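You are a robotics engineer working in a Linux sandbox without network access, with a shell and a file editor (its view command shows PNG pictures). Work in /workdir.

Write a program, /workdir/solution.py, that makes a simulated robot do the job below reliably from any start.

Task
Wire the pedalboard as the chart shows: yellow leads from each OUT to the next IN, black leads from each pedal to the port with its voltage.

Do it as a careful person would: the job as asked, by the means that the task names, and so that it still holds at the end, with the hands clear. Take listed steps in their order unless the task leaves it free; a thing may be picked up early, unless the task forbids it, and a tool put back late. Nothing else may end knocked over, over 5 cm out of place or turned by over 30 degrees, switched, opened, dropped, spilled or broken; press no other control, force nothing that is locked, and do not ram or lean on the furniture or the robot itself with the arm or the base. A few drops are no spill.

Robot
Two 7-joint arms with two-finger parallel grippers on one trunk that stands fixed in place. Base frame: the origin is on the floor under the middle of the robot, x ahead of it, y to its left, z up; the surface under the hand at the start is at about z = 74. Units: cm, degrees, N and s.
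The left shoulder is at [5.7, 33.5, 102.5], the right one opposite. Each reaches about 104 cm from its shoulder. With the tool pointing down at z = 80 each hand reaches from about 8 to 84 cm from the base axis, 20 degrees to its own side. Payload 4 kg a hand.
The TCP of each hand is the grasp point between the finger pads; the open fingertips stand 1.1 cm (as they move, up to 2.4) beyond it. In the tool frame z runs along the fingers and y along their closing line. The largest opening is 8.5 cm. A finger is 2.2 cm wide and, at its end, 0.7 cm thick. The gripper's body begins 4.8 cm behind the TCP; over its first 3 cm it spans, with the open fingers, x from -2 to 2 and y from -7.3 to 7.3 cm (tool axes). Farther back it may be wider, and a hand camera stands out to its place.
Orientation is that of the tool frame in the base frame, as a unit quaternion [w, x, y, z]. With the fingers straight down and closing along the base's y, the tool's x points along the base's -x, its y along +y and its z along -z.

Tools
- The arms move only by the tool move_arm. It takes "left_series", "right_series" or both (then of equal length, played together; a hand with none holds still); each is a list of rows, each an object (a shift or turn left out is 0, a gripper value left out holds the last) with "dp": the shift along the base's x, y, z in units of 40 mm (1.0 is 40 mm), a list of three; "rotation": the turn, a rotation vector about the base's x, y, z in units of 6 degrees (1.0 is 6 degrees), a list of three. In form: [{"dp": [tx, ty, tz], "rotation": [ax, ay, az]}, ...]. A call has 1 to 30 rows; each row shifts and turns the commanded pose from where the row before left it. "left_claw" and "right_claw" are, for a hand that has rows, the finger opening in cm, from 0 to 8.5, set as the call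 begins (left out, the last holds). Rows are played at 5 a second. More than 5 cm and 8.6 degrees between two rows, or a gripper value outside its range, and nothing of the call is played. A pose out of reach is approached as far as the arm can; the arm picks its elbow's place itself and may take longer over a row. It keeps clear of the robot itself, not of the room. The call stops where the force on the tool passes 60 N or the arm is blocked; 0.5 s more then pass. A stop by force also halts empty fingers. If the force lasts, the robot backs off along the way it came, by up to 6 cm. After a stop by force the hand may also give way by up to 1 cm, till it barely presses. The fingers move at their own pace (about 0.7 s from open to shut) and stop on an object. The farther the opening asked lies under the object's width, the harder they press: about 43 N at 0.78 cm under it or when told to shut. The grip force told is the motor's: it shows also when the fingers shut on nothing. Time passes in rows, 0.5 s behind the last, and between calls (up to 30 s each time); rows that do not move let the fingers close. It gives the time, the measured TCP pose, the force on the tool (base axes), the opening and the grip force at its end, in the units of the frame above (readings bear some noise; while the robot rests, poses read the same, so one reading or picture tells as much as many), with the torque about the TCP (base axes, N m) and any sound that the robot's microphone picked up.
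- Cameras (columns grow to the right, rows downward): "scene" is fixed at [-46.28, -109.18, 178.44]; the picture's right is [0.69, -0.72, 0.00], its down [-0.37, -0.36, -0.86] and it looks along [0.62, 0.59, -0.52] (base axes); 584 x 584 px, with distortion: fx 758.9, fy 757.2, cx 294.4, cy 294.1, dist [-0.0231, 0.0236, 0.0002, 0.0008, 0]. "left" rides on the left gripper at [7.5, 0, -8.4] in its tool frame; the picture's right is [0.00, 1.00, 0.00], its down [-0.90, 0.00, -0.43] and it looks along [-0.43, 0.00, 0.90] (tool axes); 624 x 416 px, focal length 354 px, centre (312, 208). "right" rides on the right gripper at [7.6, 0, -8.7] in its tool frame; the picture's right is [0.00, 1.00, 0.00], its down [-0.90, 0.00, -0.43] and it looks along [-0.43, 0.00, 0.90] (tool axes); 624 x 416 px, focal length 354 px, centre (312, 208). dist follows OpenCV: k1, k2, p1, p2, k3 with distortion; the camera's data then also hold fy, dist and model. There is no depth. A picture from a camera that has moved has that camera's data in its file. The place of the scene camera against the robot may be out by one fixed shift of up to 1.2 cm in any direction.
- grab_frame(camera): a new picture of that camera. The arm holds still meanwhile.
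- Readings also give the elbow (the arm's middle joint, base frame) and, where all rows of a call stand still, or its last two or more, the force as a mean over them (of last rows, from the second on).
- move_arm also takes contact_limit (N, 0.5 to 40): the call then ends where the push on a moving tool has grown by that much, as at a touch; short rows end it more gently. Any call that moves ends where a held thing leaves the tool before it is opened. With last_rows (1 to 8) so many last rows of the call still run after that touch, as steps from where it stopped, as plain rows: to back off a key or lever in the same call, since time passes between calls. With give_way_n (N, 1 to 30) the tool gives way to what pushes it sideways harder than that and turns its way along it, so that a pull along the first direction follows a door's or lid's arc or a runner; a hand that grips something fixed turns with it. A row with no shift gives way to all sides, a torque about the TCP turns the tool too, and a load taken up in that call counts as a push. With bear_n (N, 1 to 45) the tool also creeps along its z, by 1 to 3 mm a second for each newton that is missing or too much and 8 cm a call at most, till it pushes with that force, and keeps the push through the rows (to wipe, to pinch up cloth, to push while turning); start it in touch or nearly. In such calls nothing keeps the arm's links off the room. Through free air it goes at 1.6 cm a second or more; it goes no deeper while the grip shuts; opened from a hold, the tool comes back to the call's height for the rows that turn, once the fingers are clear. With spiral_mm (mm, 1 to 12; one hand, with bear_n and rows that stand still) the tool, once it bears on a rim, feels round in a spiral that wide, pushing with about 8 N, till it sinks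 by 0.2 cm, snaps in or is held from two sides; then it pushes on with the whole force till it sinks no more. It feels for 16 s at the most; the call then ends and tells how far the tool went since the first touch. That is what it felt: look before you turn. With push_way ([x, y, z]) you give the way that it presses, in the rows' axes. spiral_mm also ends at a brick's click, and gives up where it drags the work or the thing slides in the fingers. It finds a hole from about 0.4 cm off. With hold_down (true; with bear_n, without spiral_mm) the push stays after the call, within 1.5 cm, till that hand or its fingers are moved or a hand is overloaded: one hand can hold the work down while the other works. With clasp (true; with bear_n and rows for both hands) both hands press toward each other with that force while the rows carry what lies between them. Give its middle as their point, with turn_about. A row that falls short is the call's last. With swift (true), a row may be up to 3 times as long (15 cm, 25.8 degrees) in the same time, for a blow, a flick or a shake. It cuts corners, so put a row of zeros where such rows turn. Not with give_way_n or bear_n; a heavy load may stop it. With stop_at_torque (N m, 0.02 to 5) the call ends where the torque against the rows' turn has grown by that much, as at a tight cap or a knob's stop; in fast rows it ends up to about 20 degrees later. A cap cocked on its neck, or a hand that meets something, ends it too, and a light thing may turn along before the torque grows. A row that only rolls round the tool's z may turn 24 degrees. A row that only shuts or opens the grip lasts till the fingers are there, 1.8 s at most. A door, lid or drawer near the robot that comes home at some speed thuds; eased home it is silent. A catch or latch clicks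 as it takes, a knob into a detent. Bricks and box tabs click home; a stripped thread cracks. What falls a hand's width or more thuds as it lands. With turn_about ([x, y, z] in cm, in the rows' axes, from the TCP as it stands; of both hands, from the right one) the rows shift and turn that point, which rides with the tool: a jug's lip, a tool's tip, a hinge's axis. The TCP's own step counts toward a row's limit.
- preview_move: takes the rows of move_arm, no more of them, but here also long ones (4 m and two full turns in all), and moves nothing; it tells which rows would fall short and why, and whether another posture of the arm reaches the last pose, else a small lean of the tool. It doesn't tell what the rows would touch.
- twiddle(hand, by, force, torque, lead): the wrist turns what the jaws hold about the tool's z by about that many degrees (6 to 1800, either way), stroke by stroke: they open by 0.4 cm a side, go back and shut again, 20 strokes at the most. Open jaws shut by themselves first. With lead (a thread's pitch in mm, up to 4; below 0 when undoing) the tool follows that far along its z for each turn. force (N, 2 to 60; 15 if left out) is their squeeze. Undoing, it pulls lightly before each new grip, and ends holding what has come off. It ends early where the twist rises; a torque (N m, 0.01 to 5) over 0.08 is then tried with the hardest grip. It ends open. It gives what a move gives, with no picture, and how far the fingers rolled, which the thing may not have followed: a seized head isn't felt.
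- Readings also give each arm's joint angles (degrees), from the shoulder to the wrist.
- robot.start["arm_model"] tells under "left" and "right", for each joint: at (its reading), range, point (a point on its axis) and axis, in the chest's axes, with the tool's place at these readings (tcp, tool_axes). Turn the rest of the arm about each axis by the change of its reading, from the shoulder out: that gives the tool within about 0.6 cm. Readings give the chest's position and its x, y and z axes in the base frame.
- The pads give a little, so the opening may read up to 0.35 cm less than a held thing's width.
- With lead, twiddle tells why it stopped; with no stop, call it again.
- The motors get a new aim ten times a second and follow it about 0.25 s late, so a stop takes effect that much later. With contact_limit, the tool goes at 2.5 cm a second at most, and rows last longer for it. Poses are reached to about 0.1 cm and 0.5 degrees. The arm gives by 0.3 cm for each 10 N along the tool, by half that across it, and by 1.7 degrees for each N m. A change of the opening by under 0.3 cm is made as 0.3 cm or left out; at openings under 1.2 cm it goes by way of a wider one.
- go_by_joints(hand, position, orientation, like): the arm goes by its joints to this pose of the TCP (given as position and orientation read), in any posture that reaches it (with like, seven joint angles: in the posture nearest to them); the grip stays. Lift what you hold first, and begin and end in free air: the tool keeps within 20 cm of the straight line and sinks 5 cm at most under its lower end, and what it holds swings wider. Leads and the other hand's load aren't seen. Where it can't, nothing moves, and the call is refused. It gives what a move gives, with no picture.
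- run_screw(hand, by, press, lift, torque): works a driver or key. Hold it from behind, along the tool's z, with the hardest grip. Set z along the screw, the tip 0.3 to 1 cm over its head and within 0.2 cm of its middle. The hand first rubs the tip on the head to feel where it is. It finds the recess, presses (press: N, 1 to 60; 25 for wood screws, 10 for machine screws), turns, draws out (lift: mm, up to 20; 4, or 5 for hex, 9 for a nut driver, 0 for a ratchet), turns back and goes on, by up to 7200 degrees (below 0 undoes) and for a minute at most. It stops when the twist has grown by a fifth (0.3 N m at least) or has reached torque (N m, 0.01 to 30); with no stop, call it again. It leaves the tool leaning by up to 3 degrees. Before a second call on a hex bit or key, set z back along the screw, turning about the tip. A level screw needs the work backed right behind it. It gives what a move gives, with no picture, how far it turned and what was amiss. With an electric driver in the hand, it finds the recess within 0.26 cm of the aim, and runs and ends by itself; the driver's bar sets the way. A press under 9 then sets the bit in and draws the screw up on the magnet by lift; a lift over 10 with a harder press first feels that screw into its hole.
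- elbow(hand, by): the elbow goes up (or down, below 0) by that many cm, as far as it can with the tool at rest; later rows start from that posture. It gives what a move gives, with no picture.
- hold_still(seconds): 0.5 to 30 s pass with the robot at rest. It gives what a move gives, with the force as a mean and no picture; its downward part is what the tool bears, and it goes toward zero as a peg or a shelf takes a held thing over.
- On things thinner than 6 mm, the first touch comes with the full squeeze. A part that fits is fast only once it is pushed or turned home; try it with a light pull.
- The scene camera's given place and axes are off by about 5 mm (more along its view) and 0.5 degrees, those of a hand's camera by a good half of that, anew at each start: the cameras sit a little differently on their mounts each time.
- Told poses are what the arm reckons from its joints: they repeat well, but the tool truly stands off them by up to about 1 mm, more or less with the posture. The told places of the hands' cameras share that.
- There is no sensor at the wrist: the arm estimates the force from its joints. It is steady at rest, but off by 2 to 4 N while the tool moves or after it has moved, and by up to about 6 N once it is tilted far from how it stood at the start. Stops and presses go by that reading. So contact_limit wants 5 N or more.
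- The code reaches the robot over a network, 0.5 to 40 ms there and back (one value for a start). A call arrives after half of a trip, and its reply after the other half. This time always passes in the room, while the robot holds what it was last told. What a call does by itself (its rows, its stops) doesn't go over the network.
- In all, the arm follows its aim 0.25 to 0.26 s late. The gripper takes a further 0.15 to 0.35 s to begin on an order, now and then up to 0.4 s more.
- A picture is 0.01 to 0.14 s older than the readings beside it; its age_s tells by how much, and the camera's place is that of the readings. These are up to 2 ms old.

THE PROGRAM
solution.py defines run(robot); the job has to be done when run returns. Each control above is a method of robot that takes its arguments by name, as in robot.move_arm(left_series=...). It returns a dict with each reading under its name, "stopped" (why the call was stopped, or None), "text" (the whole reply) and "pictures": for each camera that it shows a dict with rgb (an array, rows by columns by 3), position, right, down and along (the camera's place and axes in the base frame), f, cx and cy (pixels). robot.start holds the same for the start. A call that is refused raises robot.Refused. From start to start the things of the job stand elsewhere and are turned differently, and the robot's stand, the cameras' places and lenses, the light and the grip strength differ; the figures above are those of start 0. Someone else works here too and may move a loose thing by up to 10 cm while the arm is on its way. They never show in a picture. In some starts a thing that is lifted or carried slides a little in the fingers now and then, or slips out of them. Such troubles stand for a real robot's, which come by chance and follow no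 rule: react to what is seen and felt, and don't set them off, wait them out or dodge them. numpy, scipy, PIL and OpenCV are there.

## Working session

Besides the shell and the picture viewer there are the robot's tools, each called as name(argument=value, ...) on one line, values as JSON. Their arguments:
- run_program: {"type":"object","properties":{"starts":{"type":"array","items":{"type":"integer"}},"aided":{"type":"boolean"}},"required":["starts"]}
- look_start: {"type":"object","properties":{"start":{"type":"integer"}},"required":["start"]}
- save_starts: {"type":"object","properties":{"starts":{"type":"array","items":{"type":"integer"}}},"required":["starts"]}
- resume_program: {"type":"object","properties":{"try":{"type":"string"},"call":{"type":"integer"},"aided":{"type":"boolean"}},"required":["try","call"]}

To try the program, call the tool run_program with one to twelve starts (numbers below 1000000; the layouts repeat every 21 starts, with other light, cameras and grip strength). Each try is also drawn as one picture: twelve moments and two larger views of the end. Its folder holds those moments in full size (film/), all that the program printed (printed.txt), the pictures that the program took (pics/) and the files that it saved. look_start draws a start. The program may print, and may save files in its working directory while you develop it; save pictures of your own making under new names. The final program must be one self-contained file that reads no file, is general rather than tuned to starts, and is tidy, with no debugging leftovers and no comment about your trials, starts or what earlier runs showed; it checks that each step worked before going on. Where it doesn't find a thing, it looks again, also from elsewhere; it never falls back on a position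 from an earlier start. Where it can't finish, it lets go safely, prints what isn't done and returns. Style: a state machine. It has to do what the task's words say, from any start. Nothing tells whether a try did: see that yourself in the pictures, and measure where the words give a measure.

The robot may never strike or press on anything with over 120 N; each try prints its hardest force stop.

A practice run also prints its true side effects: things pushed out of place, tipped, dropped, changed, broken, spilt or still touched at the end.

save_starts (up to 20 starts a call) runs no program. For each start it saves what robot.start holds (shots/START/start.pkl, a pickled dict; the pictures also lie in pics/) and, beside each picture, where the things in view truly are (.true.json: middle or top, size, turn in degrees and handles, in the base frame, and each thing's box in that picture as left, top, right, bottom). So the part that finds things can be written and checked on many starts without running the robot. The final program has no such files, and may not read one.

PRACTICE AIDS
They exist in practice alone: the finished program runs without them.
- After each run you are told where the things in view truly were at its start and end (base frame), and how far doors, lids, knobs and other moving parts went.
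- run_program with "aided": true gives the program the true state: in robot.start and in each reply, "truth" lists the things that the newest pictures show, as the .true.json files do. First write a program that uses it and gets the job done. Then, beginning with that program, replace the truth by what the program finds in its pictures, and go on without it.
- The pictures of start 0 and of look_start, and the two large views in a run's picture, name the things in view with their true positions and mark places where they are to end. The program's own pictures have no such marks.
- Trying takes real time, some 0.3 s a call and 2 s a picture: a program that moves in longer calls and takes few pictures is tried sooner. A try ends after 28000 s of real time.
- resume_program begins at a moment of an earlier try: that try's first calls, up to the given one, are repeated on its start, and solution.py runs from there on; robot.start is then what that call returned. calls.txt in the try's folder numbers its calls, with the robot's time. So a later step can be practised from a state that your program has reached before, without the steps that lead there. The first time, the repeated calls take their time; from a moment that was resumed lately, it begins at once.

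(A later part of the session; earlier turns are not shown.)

```bash
cd /workdir; cat src/g_job.py; cat dev/spy.py; cat dev/build.py
```

```text
# ---------------------------------------------------------------- the job

class State(Enum):
    POSTURE = auto()
    FIND_BOARD = auto()
    READ_SOCKETS = auto()
    READ_CHART = auto()
    SURVEY = auto()
    PLAN = auto()
    LOOK = auto()
    GRASP = auto()
    CARRY = auto()
    ENTER = auto()
    SEAT = auto()
    LAY_DOWN = auto()
    LET_GO = auto()
    INSPECT = auto()
    FINISH = auto()
    DONE = auto()


MOVE_BUDGET = 70
TIDY_BUDGET = 9                     # moves for one link after which other leads are left where they lie
CARRY_PACE = 3.0
ARM_GIVE = 0.055                    # cm for each N of push
HOME_STRETCH = 1.4                  # over this last part of its way a socket holds a plug straight
HOME_WITHIN = 0.35


class Job:
    """The state machine: each state is a method that does one step, checks it and names the next state."""

    def __init__(self, robot):
        self.arms = Arms(robot)
        self.sockets = self.board = self.move = self.planner = None
        self.links = []
        self.plugged = {}           # for each socket with a plug in it, how far that is short of home
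        self.doubtful = set()       # sockets to look at closely
        self.all_checked = False
        self.made = []              # all moves that were begun
        self.setbacks = []          # those that failed
        self.pulled = []            # sockets whose plug was taken out again
        self.tried = []             # for each round of planning, the link that it served

    def run(self):
        state = State.POSTURE
        while state is not State.DONE:
            state = self.step(state)

    def step(self, state):
        return getattr(self, state.name.lower())()

    @property
    def open_links(self):
        return [link for link in self.links if any(self.plugged.get(socket) != 0.0 for socket in link.sockets)]

    def kind_in(self, socket):
        return next(link.kind for link in self.links if socket in link.sockets)

    def plug_in(self, socket):
        return Plug.seated(self.kind_in(socket), socket, self.plugged[socket])

    def pictures_from(self, choices):
        """A picture by each hand from the first of its poses that it reaches."""
        paths = {}
        for hand, poses in choices.items():
            for pose in poses:
                if self.arms.within_reach(hand, pose):
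                    paths[hand] = [pose]
                    break
        if paths and not self.arms.move(paths):
            for hand, path in paths.items():
                self.arms.move({hand: path})
        return [self.arms.picture(hand) for hand in paths]

    def set_back(self, state=State.LET_GO):
        self.setbacks.append(self.move)
        return state

    # ------------------------------------------------------------ getting to know the board

    def posture(self):
        for hand in HANDS:
            self.arms.take_work_posture(hand)
        return State.FIND_BOARD

    def find_board(self):
        pictures = []
        for yaw in (0.0, 35.0, -30.0, 70.0):
            pictures += self.pictures_from({hand: [Pose(np.array([42.0, SIDE[hand] * 24.0, 38.0]), SIDE[hand] * yaw, 22.0)]
                                            for hand in HANDS})
            frame = rough_board(pictures)
            if frame:
                self.arms.frames = {hand: Frame(frame.origin + ROUGH_TABLE_Z * UP, frame.yaw) for hand in HANDS}
                return State.READ_SOCKETS
        return State.FINISH

    def read_sockets(self):
        """Look at the boxes' fronts from several sides, which also calibrates the cameras."""
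        pictures = []
        for shift in (0.0, -6.0, 6.0):
            for v, yaw, tilt, distance in ((18, 0, 25, 32), (21, -35, 25, 25), (13, 0, 35, 24), (14, 35, 25, 25), (19, 0, 5, 28)):
                pictures += self.pictures_from({hand: [
                    viewpoint(np.array([0.0, SIDE[hand] * v + 2.0 + shift, SOCKET_H]), yaw, tilt + more / 2, distance + more)
                    for more in (0, 4, 8, 12)] for hand in HANDS})
            calibrate(self.arms, pictures)
            self.sockets = name_sockets(calibrate(self.arms, pictures))
            if self.sockets:
                self.board = Board(self.sockets)
                return State.READ_CHART
        return State.FINISH

    def read_chart(self):
        for aside, distance in ((12.0, 48.0), (4.0, 55.0), (20.0, 44.0)):
            for picture in self.pictures_from({hand: [
                    viewpoint(np.array([25.0, self.board.middle + SIDE[hand] * aside, 12.0]), -SIDE[hand] * 10.0, 34.0,
                              distance + more, below=9.0) for more in (0, 10)] for hand in HANDS}):
                chain = chart_row(picture)
                if chain and chain[-1] == AMP:
                    self.links = list_links(self.sockets, chain)
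                    return State.SURVEY
        return State.FINISH

    # ------------------------------------------------------------ seeing and deciding

    def survey(self):
        """Trace all leads from above, and from other places too while one is unclear."""
        pictures, views = [], []
        for shift in (0.0, 9.0, -12.0):
            new = self.pictures_from({hand: [Pose(np.array([u, self.board.middle + v + shift, 41.0]), 0.0, tilt)
                                             for u, tilt in ((-25.0, 8.0), (-30.0, 12.0), (-36.0, 17.0), (-43.0, 22.0))]
                                      for hand, v in (("left", 19.0), ("right", -27.0))})
            pictures += new
            if not self.board.edges_known and not self.board.find_edges(pictures):
                continue
            views += [TopView(picture, self.board, (self.board.front / 2 + 4.0, picture.eye[1]),
                              (5.0 - self.board.front / 2, 47.0)) for picture in new]
            seated = [self.plug_in(socket) for socket in self.plugged]
            leads = [lead for kind in KINDS for lead in find_leads(
                views, kind, [plug for plug in seated if plug.kind is kind], [link.sockets for link in self.links])]
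            self.planner = Planner(self.arms, self.board, leads, self.made, self.setbacks)
            if self.is_as_expected(leads):
                break
        return State.PLAN if views else State.FINISH

    def is_as_expected(self, leads):
        """Whether all leads were seen whole, and seated just where they were put."""
        expected = [link.sockets & set(self.plugged) for link in self.links]
        return (len(leads) == len(self.links) and all(plug.match for lead in leads for plug in lead.plugs)
                and all(sockets in [lead.sockets for lead in leads] for sockets in expected))

    def crossed_links(self):
        """Links whose sockets were seen to hold plugs of two different leads."""
        whole = [lead for lead in self.planner.leads if all(plug.match for plug in lead.plugs)]
        return [link for link in self.links if sum(bool(lead.sockets & link.sockets) for lead in whole) == 2]

    def proposals(self):
        """Moves, the most urgent first: put right what is in the sockets, then bring on the open links."""
        for socket, short in self.plugged.items():
            if short:
                stuck = sum(move.hold.piece.socket == socket for move in self.setbacks) > 1 + 2 * self.pulled.count(socket)
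                yield from self.planner.in_socket(self.plug_in(socket), pull_out=stuck)
        for link in self.crossed_links():
            socket = [socket for socket in self.plugged if socket in link.sockets][-1]
            if self.pulled.count(socket) < 2:
                yield from self.planner.in_socket(self.plug_in(socket), pull_out=True)
        links = self.open_links
        for first, link in enumerate(links):
            yield from self.planner.moves(links[first:], tidy=self.tried.count(link) <= TIDY_BUDGET)

    def plan(self):
        """Take the first proposal that the arms can follow; when there is none, check every socket once more."""
        self.tried.append(next(iter(self.open_links), None))
        if len(self.tried) > MOVE_BUDGET:
            return State.FINISH
        for move in self.proposals():
            hand, idle = move.hold.hand, other(move.hold.hand)
            if self.arms.prepare({hand: self.planner.path(move), idle: [self.arms.rest(idle)]}):
                self.move, self.all_checked = move, False
                self.made.append(move)
                return State.LOOK
        if self.all_checked:
            return State.FINISH
        self.doubtful, self.all_checked = {socket for link in self.links for socket in link.sockets}, True
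        return State.INSPECT

    # ------------------------------------------------------------ one move

    def look(self):
        """Measure a loose piece from two places; it may have been moved meanwhile."""
        hand, piece = self.move.hold.hand, self.move.hold.piece
        alongs = np.arange(-2.4, 2.5, 0.3) if isinstance(piece, Plug) else [0.0]
        views, sightings = [], []
        for index in range(2):
            paths = {hand: [self.move.taking(piece).looks(self.arms)[index]], other(hand): [self.arms.rest(other(hand))]}
            if not self.arms.move(paths, **{hand + "_claw": self.move.hold.opening}):
                return self.set_back()
            if not piece.socket:
                views.append(TopView(self.arms.picture(hand), self.board, piece.middle, (9.0, 9.0), cell=0.06))
                piece = views[-1].search(piece, alongs, np.arange(-3.0, 3.1, 0.2), range(-24, 25, 8))
                sightings.append(piece)
                if piece.match < 0.65:
                    return self.set_back()
        if views:
            piece = fit_piece(triangulate(views, sightings), views)
            if piece.middle[2] < piece.radius + 0.3 and abs(piece.pitch) < 8.0:
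                piece = fit_piece(piece, views[1:], lying=True)
        self.move = self.move.taking(piece)
        return State.GRASP if piece.match > 0.7 and self.planner.is_clear(self.move) else self.set_back()

    def grasp(self):
        """Lower the open fingers round the piece, feeling for the table, and shut them."""
        hold, arms = self.move.hold, self.arms
        if not arms.move({hold.hand: [hold.backed_off(3.5), hold.pose.shifted(1.6 * UP)]}, pace=2.0):
            return self.set_back()
        on_table = hold.bite < BITE
        aim = hold.pose.shifted(-0.45 * on_table * UP)
        stopped = not arms.play({hold.hand: arms.rows(hold.hand, [aim], pace=0.2)}, contact_limit=6.0)
        height = arms.pose(hold.hand).place[2]
        if height > hold.pose.place[2] + 0.25:
            return self.set_back()
        if on_table:
            arms.nudge(hold.hand, (TABLE_GAP + (0.0 if stopped else height - aim.place[2])) * UP)
        arms.grip(hold.hand, 0.0)
        return State.CARRY if self.is_held() else self.set_back()

    def is_held(self):
        hold = self.move.hold
        return -0.25 < self.arms.opening(hold.hand) - 2 * hold.piece.radius < 0.2

    def carry(self):
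        hand, piece = self.move.hold.hand, self.move.hold.piece
        if piece.socket and self.move.socket:
            return State.SEAT
        if piece.socket:
            self.pulled.append(piece.socket)
            self.doubtful.add(piece.socket)
        arrived = self.arms.move({hand: self.move.route()}, pace=1.0 if piece.socket else CARRY_PACE)
        if not self.is_held():
            return self.set_back()
        if not arrived:
            pose = self.arms.pose(hand)
            place = self.move.hold.riding(piece.middle, pose)
            return self.put_back(place + min(-9.0 - place[0], 0.0) * INWARD, pose.yaw - self.move.hold.turn)
        return State.ENTER if self.move.socket else State.LAY_DOWN

    def put_back(self, place, yaw):
        """Give the move up and take what is held to a place where it can be laid down."""
        self.set_back()
        self.move = Move(self.move.hold, [(place, yaw)])
        self.arms.move({self.move.hold.hand: [self.move.hold.carrying(place, yaw)]}, pace=2.0)
        return State.LAY_DOWN

    def tip(self):
        """Where the held plug's tip is; its u is its depth in the socket."""
        return self.move.hold.riding(self.move.hold.piece.tip, self.arms.pose(self.move.hold.hand))

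    def push(self, depth, force):
        """Push the plug to a depth against a force at most; False if that force stopped it."""
        way = depth + ARM_GIVE * force - self.tip()[0]
        return way < 0.0 or self.arms.nudge(self.move.hold.hand, way * INWARD, math.ceil(way / 0.3), contact_limit=force)

    def rock(self, sway, force):
        """Rock the plug about its tip while pushing, which frees one that is wedged."""
        hold, tip, pose = self.move.hold, self.tip(), self.arms.pose(self.move.hold.hand)
        leans = [replace(pose, yaw=pose.yaw + 1.5 * aside, tilt=pose.tilt + sway * up)
                 for aside, up in ((0, -1), (1, -0.5), (1, 0.5), (0, 1), (-1, 0.5), (-1, -0.5), (0, -1), (0, 0))]
        self.arms.press(hold.hand, force, [hold.placing(hold.piece.tip, tip, lean) for lean in leans])

    def enter(self):
        """Bring the plug's tip into the socket's mouth, feeling round for it if the tip meets the rim."""
        move, arms = self.move, self.arms
        hand, depth = move.hold.hand, min(0.45, move.hold.piece.kind.tip - 0.8)
        self.doubtful.add(move.socket)
        arms.heard("snap")
        if arms.move({hand: [move.plugged(-0.6)]}, pace=0.6) and self.is_held():
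            if self.push(depth, 7.0):
                return State.SEAT
            rim = self.tip()[0]
            arms.press(hand, 9.0, spiral_mm=4.5)
            if self.tip()[0] > min(rim + 0.15, 0.6):
                return State.SEAT
            arms.nudge(hand, -2.5 * INWARD, 4)
        return self.put_back(*move.stations[-3]) if self.is_held() else self.set_back()

    def seat(self):
        """Push until the plug snaps home: gently where it could wedge, and rocking it where it sticks."""
        socket, home = self.move.socket, self.move.hold.piece.kind.tip
        straight = home - HOME_STRETCH
        self.doubtful.add(socket)
        for sway in (0.0, 2.5, 4.5, 6.5):
            if sway:
                self.rock(*((sway, 11.0) if self.tip()[0] < straight else (2.5, 18.0)))
            if self.tip()[0] < straight:
                self.push(straight, 14.0)
            if self.tip()[0] > straight - 0.1:
                self.push(home, 22.0)
            if self.arms.heard("snap"):
                self.plugged[socket] = 0.0
                return State.LET_GO
            if not self.is_held():
                break
        self.plugged[socket] = float(np.clip(home - self.tip()[0], HOME_WITHIN, home))
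        return self.set_back()

    def lay_down(self):
        self.arms.move({self.move.hold.hand: [self.move.laid_down()]}, pace=1.5)
        return State.LET_GO

    def let_go(self):
        hold = self.move.hold
        if self.arms.opening(hold.hand) < hold.opening - 0.3:
            self.arms.grip(hold.hand, hold.opening - 0.1)
        pose = self.arms.pose(hold.hand)
        self.arms.move({hold.hand: [pose.shifted(3.0 * UP - 0.3 * INWARD), pose.shifted(9.0 * UP - 2.0 * INWARD)]}, pace=2.0)
        if self.arms.heard("pop"):
            self.doubtful.update(self.plugged)
        return State.INSPECT if self.doubtful else State.SURVEY

    def inspect(self):
        """Look closely at a doubtful socket: is it empty, or how far is its plug in?"""
        socket = max(self.doubtful, key=lambda socket: socket.v)
        self.doubtful.remove(socket)
        hand = min(HANDS, key=lambda hand: self.planner.strain(hand, 20.0, socket)
                   + 0.02 * np.linalg.norm(self.arms.pose(hand).place - socket.mouth))
        for aside in (0.0, 6.0, -6.0):
            poses = [viewpoint(socket.mouth - 1.5 * INWARD, 0.0, tilt, 24.0, below=10.0).shifted(aside * LEFTWARD)
                     for tilt in (12.0, 20.0, 28.0, 36.0)]
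            pose = next((pose for pose in poses if self.arms.within_reach(hand, pose)), poses[-1])
            self.arms.move({hand: [pose], other(hand): [self.arms.rest(other(hand))]})
            picture = self.arms.picture(hand)
            match, short = plug_in(TopView(picture, self.board, socket.mouth - 4.0 * INWARD, (7.0, 9.0), cell=0.06),
                                   self.kind_in(socket), socket)
            if match > 0.85:
                self.plugged[socket] = short if short > HOME_WITHIN else 0.0
                break
            if match < 0.75 and any(abs(sighting.v - socket.v) < 0.4 for sighting in sight_sockets(picture)):
                self.plugged.pop(socket, None)
                break
        return State.INSPECT if self.doubtful else State.SURVEY

    def finish(self):
        self.arms.move({hand: [self.arms.rest(hand)] for hand in HANDS})
        if not self.links:
            print("Not done: the board, its sockets or the chart could not be read; nothing was wired.")
        for link in self.open_links:
            print(f"Not done: {link}.")
        for link in self.crossed_links() if self.planner else []:
            print(f"Not done: {link}; these sockets hold different leads.")
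        return State.DONE


def run(robot):
    Job(robot).run()

import pickle as _pickle, time as _time, traceback as _tb
_LOG = open('log.txt', 'a', buffering=1)
def log(*a): print(*a, file=_LOG)
np.set_printoptions(suppress=True, linewidth=250, precision=2)
class Spy:
    """Development wrapper: logs calls and saves pictures."""
    def __init__(s, robot):
        s.r = robot; s.start = robot.start; s.Refused = robot.Refused; s.n = 0; s.c = 0; s.last = dict(robot.start); s.arms = None; s.tag = ''
    def __getattr__(s, name):
        def call(**kw):
            try: rep = getattr(s.r, name)(**kw)
            except s.Refused as e: log('   REFUSED', name, str(e)[:200]); s.c += 1; raise
            s.c += 1
            if name == 'preview_move':
                if 'fall short' in rep['text']: log('   #%d preview:' % s.c, rep['text'][:230].replace('\n', ' '))
                return rep
            s.last.update(rep)
            if name == 'grab_frame':
                cam = kw['camera']; d = dict(rep['pictures'][cam]); d.update(cam=cam, tag=s.tag, call=s.c, truth=rep.get('truth'), reading={k: v for k, v in s.last.items() if k.startswith(('left_', 'right_'))})
                if s.arms and cam != 'scene':
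                    f = s.arms.frames[cam]; d.update(frame=(f.origin.copy(), f.yaw), mount=s.arms.mounts[cam].copy())
                _pickle.dump(d, open('p%03d.pkl' % s.n, 'wb')); log('   #%d pic %d %s %s' % (s.c, s.n, cam, s.tag), [l for l in rep['text'].split('\n') if l.startswith('heard')] or ''); s.n += 1
                return rep
            out = '   #%d t=%.1f %s' % (s.c, rep['time'], name[:4])
            for h in HANDS:
                if h + '_series' in kw or kw.get('hand') == h:
                    w, x, y, z = rep[h + '_orientation']; f = s.arms.frames[h]
                    p = Pose.of(f.local(rep[h + '_position']), f.axes @ Rotation.from_quat([x, y, z, w]).as_matrix())
                    out += ' %s%s %s op%.2f F%s q%s' % (h[0], p.place.round(2), p.angles.round().astype(int), rep[h + '_opening'], np.round(np.array(rep[h + '_force']) @ f.axes.T).astype(int), np.round(rep[h + '_joint angles']).astype(int))
            extra = [l for l in rep['text'].split('\n') if 'joints allow' not in l and not l.startswith(('left_', 'right_', 'chest', 'time', 'stopped', 'stops so far'))]
            log('   ' + ' '.join(out.split()).replace('[ ', '['), {k: v for k, v in kw.items() if k in ('contact_limit', 'bear_n', 'by')} or '', ('STOP ' + rep['stopped'])[:150] if rep['stopped'] else '', extra or '')
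            return rep
        return call
def _pc(p): return '%s(%s y%.0f p%.0f m%.2f)' % (type(p).__name__ if not getattr(p, 'socket', None) else str(p.socket), ' '.join('%.2f' % x for x in p.middle), p.yaw, p.pitch, p.match)
def _mv(m): return '%s %s %s tilt%.0f turn%.0f roll%.0f -> %s %s' % (m.hold.hand, m.hold.piece.kind.name, _pc(m.hold.piece), m.hold.tilt, m.hold.turn, m.hold.roll, m.socket or 'lay', ' '.join('(%.0f %.0f y%.0f)' % (p[0], p[1], y) for p, y in m.stations))
def _dump(job):
    P = lambda p: dict(kind=p.kind.name, middle=p.middle, yaw=p.yaw, pitch=p.pitch, match=p.match, socket=p.socket and (p.socket.box, p.socket.label))
    return dict(sockets={k: (s.label, s.v) for k, s in job.sockets.items()} if job.sockets else None, edges=job.board and (job.board.front, job.board.left, job.board.right), plugged={(s.box, s.label): float(x) for s, x in job.plugged.items()},
                leads=job.planner and [dict(plugs=[P(p) for p in l.plugs], course=l.course) for l in job.planner.leads], frames={h: (f.origin, f.yaw) for h, f in job.arms.frames.items()}, mounts=job.arms.mounts,
                arm_model=job.arms.robot.start['arm_model'], chest=job.arms.robot.start['chest position'], n=job.arms.robot.n, call=job.arms.robot.c, tried=[l and job.links.index(l) for l in job.tried])
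class DevJob(Job):
    surveys = 0
    def step(self, state):
        spy = self.arms.robot; spy.tag = state.name; nb = len(self.setbacks); t = _time.process_time()
        if state in (State.ENTER,) and self.move.socket and DEV_PICS: self.arms.picture(self.move.hold.hand)
        if (_time.time() - T0 > DEV_LIMIT or len(self.made) > 36) and state is State.PLAN: log('TIME LIMIT'); print('DEV TIME LIMIT'); return State.FINISH
        nxt = super().step(state)
        log('%s -> %s cpu %.1f %s' % (state.name, nxt.name, _time.process_time() - t, 'SETBACK' if len(self.setbacks) > nb else ''))
        if state is State.READ_SOCKETS and self.sockets: log('sockets', [(s.label, round(float(s.v), 2)) for s in self.sockets.values()], self.arms.frames, self.arms.mounts)
        if state is State.SURVEY and self.planner:
            log('S%d edges %s ok=%s' % (self.surveys, np.round([self.board.front, self.board.left, self.board.right], 1), self.is_as_expected(self.planner.leads)))
            for l in self.planner.leads:
                if len(l.sockets) < 2: log('     ', l.kind.name, *map(_pc, l.plugs))
            _pickle.dump(_dump(self), open('s%03d.pkl' % self.surveys, 'wb')); self.surveys += 1
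        if state is State.PLAN and nxt is State.LOOK: log('MOVE %d' % len(self.tried), _mv(self.move))
        if state is State.INSPECT: log('   plugged', {str(s): round(float(x), 2) for s, x in self.plugged.items() if x}, len(self.plugged))
        if state is State.LOOK: log('   seen', _pc(self.move.hold.piece))
        return nxt
DEV_PICS, DEV_LIMIT, T0 = True, 2700, _time.time()
def run(robot):
    spy = Spy(robot); job = DevJob(spy); spy.arms = job.arms
    try: job.run()
    except Exception: log(_tb.format_exc()); print(_tb.format_exc()[-600:])
    print('moves', len(job.tried), 'setbacks', len(job.setbacks), 'plugged', len(job.plugged), 'open', len(job.open_links), 'sim %.0f' % spy.last['time'], 'wall %.0f' % (_time.time() - T0))
import glob,sys
def core(): return ''.join(open(f).read() for f in sorted(glob.glob('/workdir/src/*.py')))
def load():
    import types; m=types.ModuleType('sol'); sys.modules['sol']=m; exec(compile(core(),'sol','exec'),m.__dict__); return m
if __name__=='__main__':
    open('/workdir/solution.py','w').write(core()+''.join('\n'+open(f).read() for f in sys.argv[1:]))
```

```bash
cd /workdir; cat tmp/ed.py; echo ----; cat tmp/t_held2.py; echo ----; cat tmp/psim.py; echo ---; cat tmp/br.py; echo ---; cat tmp/sv.py; echo; cat tmp/dat.py; nproc; free -g
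```

```text
def sub(f,a,b):
    f='/workdir/'+f; s=open(f).read(); assert s.count(a)==1,(f,a,s.count(a)); open(f,'w').write(s.replace(a,b))
def between(f,a,b,new):
    f='/workdir/'+f; s=open(f).read(); assert s.count(a)==1,(f,a,s.count(a)); i=s.index(a); j=s.index(b,i+1) if b else len(s); open(f,'w').write(s[:i]+new+s[j:])
----
import sys,re; sys.path.insert(0,'/workdir/tmp')
from dat import *
from dataclasses import replace
from scipy.optimize import least_squares
from sol import heading,UP,PATCH,peak_offset,grid,LEFTWARD,FACE_CELL
RIMS=np.array([-1.55,1.43])
def held_plug(picture, guess):
    def tops(plug, alongs, angles=np.zeros(1)):
        return plug.at(alongs)[:, None] + plug.radius * (np.outer(np.cos(angles), heading(plug.yaw, plug.pitch + 90.0))
                                                         + np.outer(np.sin(angles), heading(plug.yaw + 90.0)))
    alongs = np.arange(-3.0, 3.0, 0.04)
    red, green, blue = picture.sample(picture.rgb, tops(guess, alongs, np.linspace(-0.8, 0.8, 15))).mean(1).T + 8.0
    light = np.log(np.max([red, green, blue], axis=0))
    cues = (light, np.log(np.minimum(red, green) / blue) if guess.kind is PATCH else -light)
    rear, front = (np.maximum(np.convolve(cue, [-1, -1, -1, 0, 1, 1, 1], "same") / 3, 0.0) * (np.abs(alongs - rim) < 1.3) for cue, rim in zip(cues, RIMS))
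    fit = np.sqrt(np.outer(rear, front)) * np.exp(-(alongs - alongs[:, None] - np.ptp(RIMS)) ** 2 / 2)
    a, b = np.unravel_index(fit.argmax(), fit.shape)
    found = np.array([alongs[i] + 0.04 * peak_offset(*e[i - 1:i + 2]) for i, e in ((a, rear), (b, front))])
    pixels = picture.project(tops(guess, found))
    def moved(values):
        return replace(guess, middle=guess.at(values[0]) + 0.3 * values[0] * UP, pitch=guess.pitch + 10 * values[1])
    plug = moved(least_squares(lambda values: (picture.project(tops(moved(values), RIMS)) - pixels).ravel(), np.zeros(2)).x)
    return plug, found-RIMS, rear[a], front[b]
def mouth(picture, socket):
    points = grid(socket.mouth + 20 * FACE_CELL * (UP + LEFTWARD), -FACE_CELL * UP, -FACE_CELL * LEFTWARD, 41, 41)
    value = picture.sample(picture.rgb, points).max(-1)
    radius = np.hypot(*np.mgrid[-10:11, -10:11]) * FACE_CELL
    disc = cv2.matchTemplate(value, np.clip((radius - 0.33) / 0.1 + 0.5, 0, 1).astype(np.float32), cv2.TM_CCOEFF_NORMED)
    r,c=np.unravel_index(disc[1:-1,1:-1].argmax(),(19,19)); r+=1;c+=1
    return points[r+10,c+10]-FACE_CELL*peak_offset(*disc[r-1:r+2,c])*UP-FACE_CELL*peak_offset(*disc[r,c-1:c+2])*LEFTWARD, disc[r,c]
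if __name__=='__main__':
  C=pickle.load(open('tmp/held.pkl','rb'))
  for kind in S.KINDS:
    R=[]
    for c in C:
        if c['guess'].kind!=kind: continue
        p=c['p']; p.rgb=p.rgb.astype(np.float32); g=replace(c['guess'],kind=kind); q,f,a,b=held_plug(p,g); m,sc=mouth(p,c['socket']); t=c['truth']
        s='%s:%d %s t%.0f hi%.2f rims%s %.2f %.2f p%.1f sock%s %.2f'%(c['run'][9:],c['e']['pic'],p.hand[0],p.pose.tilt,c['hi'],f,a,b,q.pitch,(m-c['socket'].mouth)[1:],sc)
        if t and t['mouth'] is not None:
            e=(q.tip-m)-(t['tip']-t['mouth']); e0=(g.tip-c['socket'].mouth)-(t['tip']-t['mouth']); s+=' | dp%.1f e%s e0%s'%(q.pitch-t['pitch'],e,e0); R.append([q.pitch-t['pitch'],*e,*e0,g.pitch-t['pitch']])
        if '-v' in sys.argv: print(s)
    R=np.array(R); print(kind.name,len(R),np.median(R,0),1.48*np.median(np.abs(R-np.median(R,0)),0),R.std(0))
----
"""Offline kinematic test of the planner: psim.py [-v] layouts..."""
import sys; sys.path.insert(0,'/workdir/tmp')
from dat import *
import json,types,time
from dataclasses import replace
from scipy.optimize import brentq
def sockets():
    d=dict(board().sockets)
    for p,v in zip(S.PEDALS,('9V','12V','18V')): d[p,'power']=S.Socket(p,v,d[p,'power'].v)
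    return d
def resample(P):
    s=np.r_[0,np.cumsum(np.linalg.norm(np.diff(P,axis=0),axis=1))]; t=np.linspace(0,s[-1],int(round(s[-1]))+1)
    return np.stack([np.interp(t,s,P[:,i]) for i in range(3)],1)
def curve(kind,a,b):
    t=np.linspace(0,1,60)[:,None]
    def B(k): return (1-t)**3*a.rear+3*(1-t)**2*t*(a.rear-k*a.axis)+3*(1-t)*t*t*(b.rear-k*b.axis)+t**3*b.rear
    L=lambda k:np.linalg.norm(np.diff(B(k),axis=0),axis=1).sum()-kind.cable_length
    k=8.0 if not(a.socket or b.socket) else (brentq(L,0.5,60) if L(0.5)<0 else 3.0)
    P=resample(B(k)); n=len(P); rise=np.zeros(n)
    for p,away in ((a,np.arange(n)),(b,np.arange(n)[::-1])): rise=np.maximum(rise,bool(p.socket)*np.cos(np.minimum(away,16)*np.pi/32)**2)
    P[:,2]=kind.cable_radius+rise*(4.1-kind.cable_radius); return P
def lead(kind,a,b): return S.Lead(kind,[a,b],curve(kind,a,b))
def lying(kind,p,yaw): return S.Plug(kind,S.lifted(np.array(p,float),kind.radius),float(yaw))
OFF={0:-2.5,1:-7.5,2:-2.5,3:-7.5,4:-7.5,5:-12.5,7:-7.5,8:-12.5,9:2.5,10:-2.5,11:2.5,12:-7.5,13:-7.5,14:-2.5,15:-17.5,16:-7.5,17:-7.5,18:-7.5,19:-17.5,20:-7.5}
def setup(n):
    st=pickle.load(open(f'/workdir/shots/{n}/start.pkl','rb')); T=json.load(open(glob.glob(f'/workdir/shots/{n}/pics/*scene*.true.json')[0]))
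    T=T if isinstance(T,list) else T.get('things',T)
    F=S.Frame(np.array([70.8,OFF[n],74.0]),0.0) if n!=6 else S.Frame(S.Frame(np.array([63.5,36.6,74.0]),44.9).base([0,11.43,0]),44.9)
    job=S.Job(types.SimpleNamespace(start=st)); job.arms.frames={h:F for h in S.HANDS}
    job.sockets=sockets(); B=job.board=S.Board(job.sockets); B.front,B.left,B.right=-21,57.3,-62.4; job.links=S.list_links(job.sockets,['red','blue','green','brown'])
    P=[t for t in T if 'plug' in t['name']]; leads=[]
    C=np.array([t for t in T if 'lead' in t['name']][-1]['corners']); e=C[0],C[np.argmax(S.gap(C,C[0]))]; d=S.unit(e[0]-e[1])
    P+=[dict(name='power plug',centre=e[i]+s*2.5*d,yaw=S.bearing(d)-90) for i,s in ((0,1),(1,-1))]
    for a,b in zip(P[::2],P[1::2]):
        kind=S.PATCH if 'patch' in a['name'] else S.POWER; ca,cb=F.local(a['centre']),F.local(b['centre']); pl=[]
        for t,c,o in ((a,ca,cb),(b,cb,ca)):
            yaw=t['yaw']+90-F.yaw
            if S.heading(yaw)@(c-o)<0: yaw-=180
            pl.append(lying(kind,c-S.heading(yaw)*(kind.tip-1)/2,S.wrap(yaw)))
        leads.append(lead(kind,*pl))
    return job,leads
def apply(job,leads,m):
    p=m.hold.piece; L=min((l for l in leads if l.kind is p.kind),key=lambda l:S.gap(l.beads[:,:3],p.middle).min()); k=L.kind; length=k.cable_length+5.1
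    places=[pl for pl,_ in m.stations]; held=min(L.plugs,key=lambda q:S.gap(q.middle,p.middle)+99*bool(q.socket)); far=L.far_plug(held); behind=S.gap(held.middle,p.middle)
    if m.socket:
        new=S.Plug.seated(k,m.socket); job.plugged[m.socket]=0.0
        if not far.socket:
            tail=S.trail(far.middle,p.middle,*places[:3]); head=np.array([-11.0,m.socket.v,0]); d=S.unit(S.lifted(tail-head,0)); far=lying(k,head+d*(length-9.5),S.bearing(d))
    elif behind>9 and not far.socket or (isinstance(p,S.Plug) and abs(S.wrap(m.stations[-1][1]-p.yaw))<1e-6):
        d=S.lifted(places[-1]-p.middle,0); new=lying(k,held.middle+d,held.yaw); far=far if far.socket else lying(k,far.middle+d*[0.6,1,0],far.yaw)
    else:
        yaw=m.stations[-1][1]
        if S.heading(p.yaw)@held.axis<0: yaw+=180
        new=lying(k,places[-1]+behind*S.heading(yaw),S.wrap(yaw))
        if not far.socket:
            tail=S.trail(far.middle,p.middle,*places); d=S.unit(S.lifted(tail-places[-1],0)); far=lying(k,places[-1]+d*(length-behind),S.bearing(d))
    leads[leads.index(L)]=lead(k,new,far)
def mv(m): p=m.hold.piece; return '%s %s%s(%.0f,%.0f)%s%s%s>%s' % (m.hold.hand[0], p.kind.name[0].upper(), '' if isinstance(p,S.Plug) else 'c',p.middle[0],p.middle[1],'t%.0f'%m.hold.tilt if m.hold.tilt else '', 'T'*bool(m.hold.turn), 'R'*bool(m.hold.roll), m.socket and '%s%s'%(m.socket.box[:3],m.socket.label) or '(%.0f,%.0f)'%tuple(m.stations[-1][0][:2]))
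def render(job,leads):
    im=np.full((130,500,3),225,np.uint8); C=lambda p:(int((58-p[1])*4.1),int((9-p[0])*4.1))
    for lo,hi in job.board.boxes: cv2.rectangle(im,C(lo),C(hi),(150,150,150),-1)
    cv2.line(im,C((-21,58)),C((-21,-63)),(0,0,0))
    for l in leads:
        col=(0,170,230) if l.kind is S.PATCH else (0,0,0)
        for a,b in zip(l.course,l.course[1:]): cv2.line(im,C(a),C(b),col,1)
        for p in l.plugs: cv2.line(im,C(p.at(-1.5)),C(p.at(1.5)),col,4); cv2.line(im,C(p.rear),C(p.tip),col,1)
    return im
def play(n,limit=32):
    job,leads=setup(n); out=[]; ims=[render(job,leads)]
    while job.open_links and len(out)<limit:
        job.planner=S.Planner(job.arms,job.board,leads,job.made,job.setbacks); job.tried.append(job.open_links[0])
        m=next(job.proposals(),None)
        if m is None: out.append('STUCK'); break
        out.append(mv(m)); job.made.append(m); apply(job,leads,m); job.moved=getattr(job,'moved',None); ims.append(render(job,leads)); cv2.putText(ims[-1],out[-1],(4,14),0,.45,(200,0,0))
    return out,ims,job
if __name__=='__main__':
    v='-v' in sys.argv; ns=[int(a) for a in sys.argv[1:] if a[0]!='-'] or range(21)
    for n in ns:
        out,ims,job=play(n); print(n,len(out),'open',len(job.open_links),'cable',sum('c(' in o for o in out),' | '.join(out) if v else '',flush=True)
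    while len(ims)%3: ims.append(ims[0]*0)
    cv2.imwrite('/workdir/tmp/v.png',np.vstack([np.hstack(ims[i:i+3]) for i in range(0,len(ims),3)]))
---
import sys,re
# one line per move: number, hand, kind, place, hold, goal, remarks
for run in sys.argv[1:]:
    print('==',run); out=[]
    for l in open(f'/workdir/runs/{run}/log.txt'):
        m=re.match(r'MOVE (\d+) (\w)\w+ (\w)\w+ (.*?)\((\S+) (\S+) \S+ y(\S+) p\S+ m(\S+)\) tilt(\S+) turn(\S+) roll(\S+) -> (.*?) ?(\(.*)?$',l)
        if m:
            n,h,k,ty,u,v,y,mt,t,tu,ro,goal,st=m.groups()
            out.append('%s %s%s%s(%.0f,%.0f,y%s)%s%s%s>%s'%(n,h,k.upper(),{'Plug':'','Piece':'c'}.get(ty,'@'),float(u),float(v),y,'t'+t if float(t) else '','T'*(abs(float(tu))>1),'R'*(abs(float(ro))>1),goal.replace(' ','') if goal!='lay' else st[st.rfind('('):].replace(' ',',')))
        elif out:
            if 'SETBACK' in l: out[-1]+=' !'+l.split()[0]
            elif 'ok=False' in l: out[-1]+=' ?'
            elif 'heard' in l and 'pop' in l: out[-1]+=' POP'
            elif 'heard' in l and 'thud' in l: out[-1]+=' THUD'
            elif 'STOP' in l and 'contact_limit' not in l and 'bear_n' not in l: out[-1]+=' STOP'
            elif 'spiral' in l or ("'bear_n': 9" in l): out[-1]+=' spi'
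            elif 'bear_n' in l: out[-1]+=' rock'
            elif l.startswith(('Trace','TIME','NOTE')): out[-1]+=' '+l.strip()[:60]
    print(' | '.join(out))
---
"""sv.py run:move,move ... : stitched top views of the survey BEFORE each move, with the traced leads and the move"""
import sys,re; sys.path.insert(0,'/workdir/tmp')
from dat import *
ims=[]
for a in sys.argv[1:]:
    run,ms=a.split(':'); L=open(f'/workdir/runs/{run}/log.txt').read().split('\n')
    for m in ms.split(','):
        i=next((i for i,l in enumerate(L) if l.startswith(f'MOVE {m} ')),len(L)-1); j=max(k for k in range(i) if re.match(r'S\d+ ',L[k])); n=int(L[j].split()[0][1:])
        k=j-1; idx=[]
        while not re.match(r'(LET_GO|INSPECT|READ_CHART|PLAN) ->',L[k]):
            g=re.search(r'pic (\d+) \w+ SURVEY',L[k]); idx+=[int(g[1])] if g else []; k-=1
        P=[pic(raw(run,x)) for x in sorted(idx)[:2]]; D=pickle.load(open(f'/workdir/runs/{run}/s{n:03d}.pkl','rb')); v0=D['sockets']['grey','18V'][1]
        c=1/6.2; pts=S.grid(np.array([5,v0+60,0.4]),-c*S.INWARD,-c*S.LEFTWARD,int(34/c),int(124/c)); im=np.zeros(pts.shape[:2]+(3,),np.float32)
        for p in P:
            sel=(p.shows(pts)&((pts[...,1]>v0-4)==(p.hand=='left')))|(p.shows(pts)&(im.sum(-1)==0)); im[sel]=p.sample(p.rgb,pts)[sel]
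        im=np.ascontiguousarray(im[...,::-1].astype(np.uint8)); C=lambda p:(int((v0+60-p[1])/c),int((5-p[0])/c))
        for q,l in enumerate(D['leads']):
            col=[(255,0,0),(0,150,0),(0,0,255)][q%3]
            for p in l['course'][::2]: cv2.circle(im,C(p),1,col,-1)
            for p in l['plugs']: cv2.circle(im,C(p['middle']),9 if p['match'] else 4,col,1)
        g=re.match(r'MOVE.*?\((\S+) (\S+) .*',L[i])
        if g:
            st=re.findall(r'\((\S+) (\S+) y\S+\)',L[i]); path=[(float(g[1]),float(g[2]))]+[(float(a),float(b)) for a,b in st]
            for a,b in zip(path,path[1:]): cv2.arrowedLine(im,C(a),C(b),(255,0,255),1,tipLength=5/max(np.hypot(*np.subtract(C(a),C(b))),5))
        cv2.putText(im,run.split('start')[1]+':'+m+' p%d'%min(idx),(4,14),0,.5,(255,0,255),2); ims.append(im)
while len(ims)%2: ims.append(ims[0]*0)
cv2.imwrite('/workdir/tmp/v.png',np.vstack([np.hstack(ims[i:i+2]) for i in range(0,len(ims),2)]))

import sys; sys.path.insert(0,'/workdir/dev'); import build; S=build.load()
import pickle,glob,numpy as np,cv2
np.set_printoptions(suppress=True,linewidth=200,precision=2)
def raw(run,i): return pickle.load(open(f'/workdir/runs/{run}/p{i:03d}.pkl','rb'))
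from scipy.spatial.transform import Rotation
def tool(d):
    h=d['cam']; w,x,y,z=d['reading'][h+'_orientation']; return np.array(d['reading'][h+'_position']),Rotation.from_quat([x,y,z,w]).as_matrix()
def pic(d,cal=None):
    if d['cam']=='scene': return None
    h=d['cam']; F,m=(S.Frame(*d['frame']),d['mount']) if cal is None else (S.Frame(*cal[0][h]),cal[1][h])
    p=S.Picture(h,d,d['reading'][h+'_opening'],tool(d),F,m); p.d=d; p.F=F; p.pose=S.Pose.of(F.local(p.tool[0]),F.axes@p.tool[1]); return p
def cal(run): return pickle.load(open(f'/workdir/runs/{run}/cal2.pkl','rb'))
def pics(run,tag=None):
    D=[pickle.load(open(f,'rb')) for f in sorted(glob.glob(f'/workdir/runs/{run}/p[0-9]*.pkl'))]
    return [pic(d) for d in D if d['cam']!='scene' and (tag is None or d['tag']==tag)]
R8=['008_start%d'%s for s in (1,4,6,9,11,14,15,17)]
def calpics(run,tag):
    F,M=pickle.load(open(f'/workdir/runs/{run}/cal.pkl','rb')); P=pics(run,tag)
    for p in P: p.frame=S.Frame(*F[p.hand]); p.locate(p.frame,M[p.hand])
    return P
def board():
    V=dict(zip([(p,l) for p in S.PEDALS[:2] for l in('IN','power','OUT')]+[('grey',l) for l in('9V','18V','12V')]+[('green',l) for l in('IN','power','OUT')]+[('brown','IN')],[28.9,25.8,22.7,16.9,13.8,10.7,3.8,0,-3.8,-10.7,-13.8,-16.9,-24.2]))
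    return S.Board({k:S.Socket(k[0],k[1],v) for k,v in V.items()})
def draw(view,leads,extra=()):
    im=(view.picture.sample(view.picture.rgb,view.points)*np.where(view.valid,1,.6)[...,None]).astype(np.uint8).copy()
    C=lambda p:tuple(int(x) for x in view.cells(view.flatten(np.asarray(p,float))).round())
    for p in extra: cv2.circle(im,C(p.middle),4,(255,255,255),1)
    for i,l in enumerate(leads):
        col=[(255,0,0),(0,160,0),(0,0,255)][i%3]
        for a,b in zip(l.course,l.course[1:]): cv2.line(im,C(a),C(b),col,1)
        for p in l.plugs: cv2.line(im,C(p.rear),C(p.tip),col,1); cv2.circle(im,C(p.tip),3,col,-1)
    return np.ascontiguousarray(im[::-1,::-1])
def truth_plugs(p):
    out=[]
    for t in p.d['truth'] or []:
        if 'plug' in t['name']: out.append((S.PATCH if 'patch' in t['name'] else S.POWER,np.array(t['centre']),t['yaw']+90,t['tilt']))
    return out
2
               total        used        free      shared  buff/cache   available
Mem:               3           0           3           0           0           3
Swap:              0           0           0
```

```bash
cd /workdir; ls runs; python3 tmp/br.py $(ls -d runs/017_* | head -3) | cut -c1-200 | head -120
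```

```text
003_start0
004_start0
005_start0
006_start0
007_start0
008_start1
008_start11
008_start14
008_start15
008_start17
008_start4
008_start6
008_start9
009_start1
009_start4
009_start6
009_start9
010_start9
011_start9
012_start9
013_start9
014_start9
015_start9
016_start0
016_start1
016_start4
016_start6
017_start0
017_start1
017_start15
017_start18
017_start3
017_start6
017_start7
017_start9
== runs/017_start0Traceback (most recent call last):
  File "/workdir/tmp/br.py", line 5, in <module>
    for l in open(f'/workdir/runs/{run}/log.txt'):
             ~~~~^^^^^^^^^^^^^^^^^^^^^^^^^^^^^^^^
FileNotFoundError: [Errno 2] No such file or directory: '/workdir/runs/runs/017_start0/log.txt'
```

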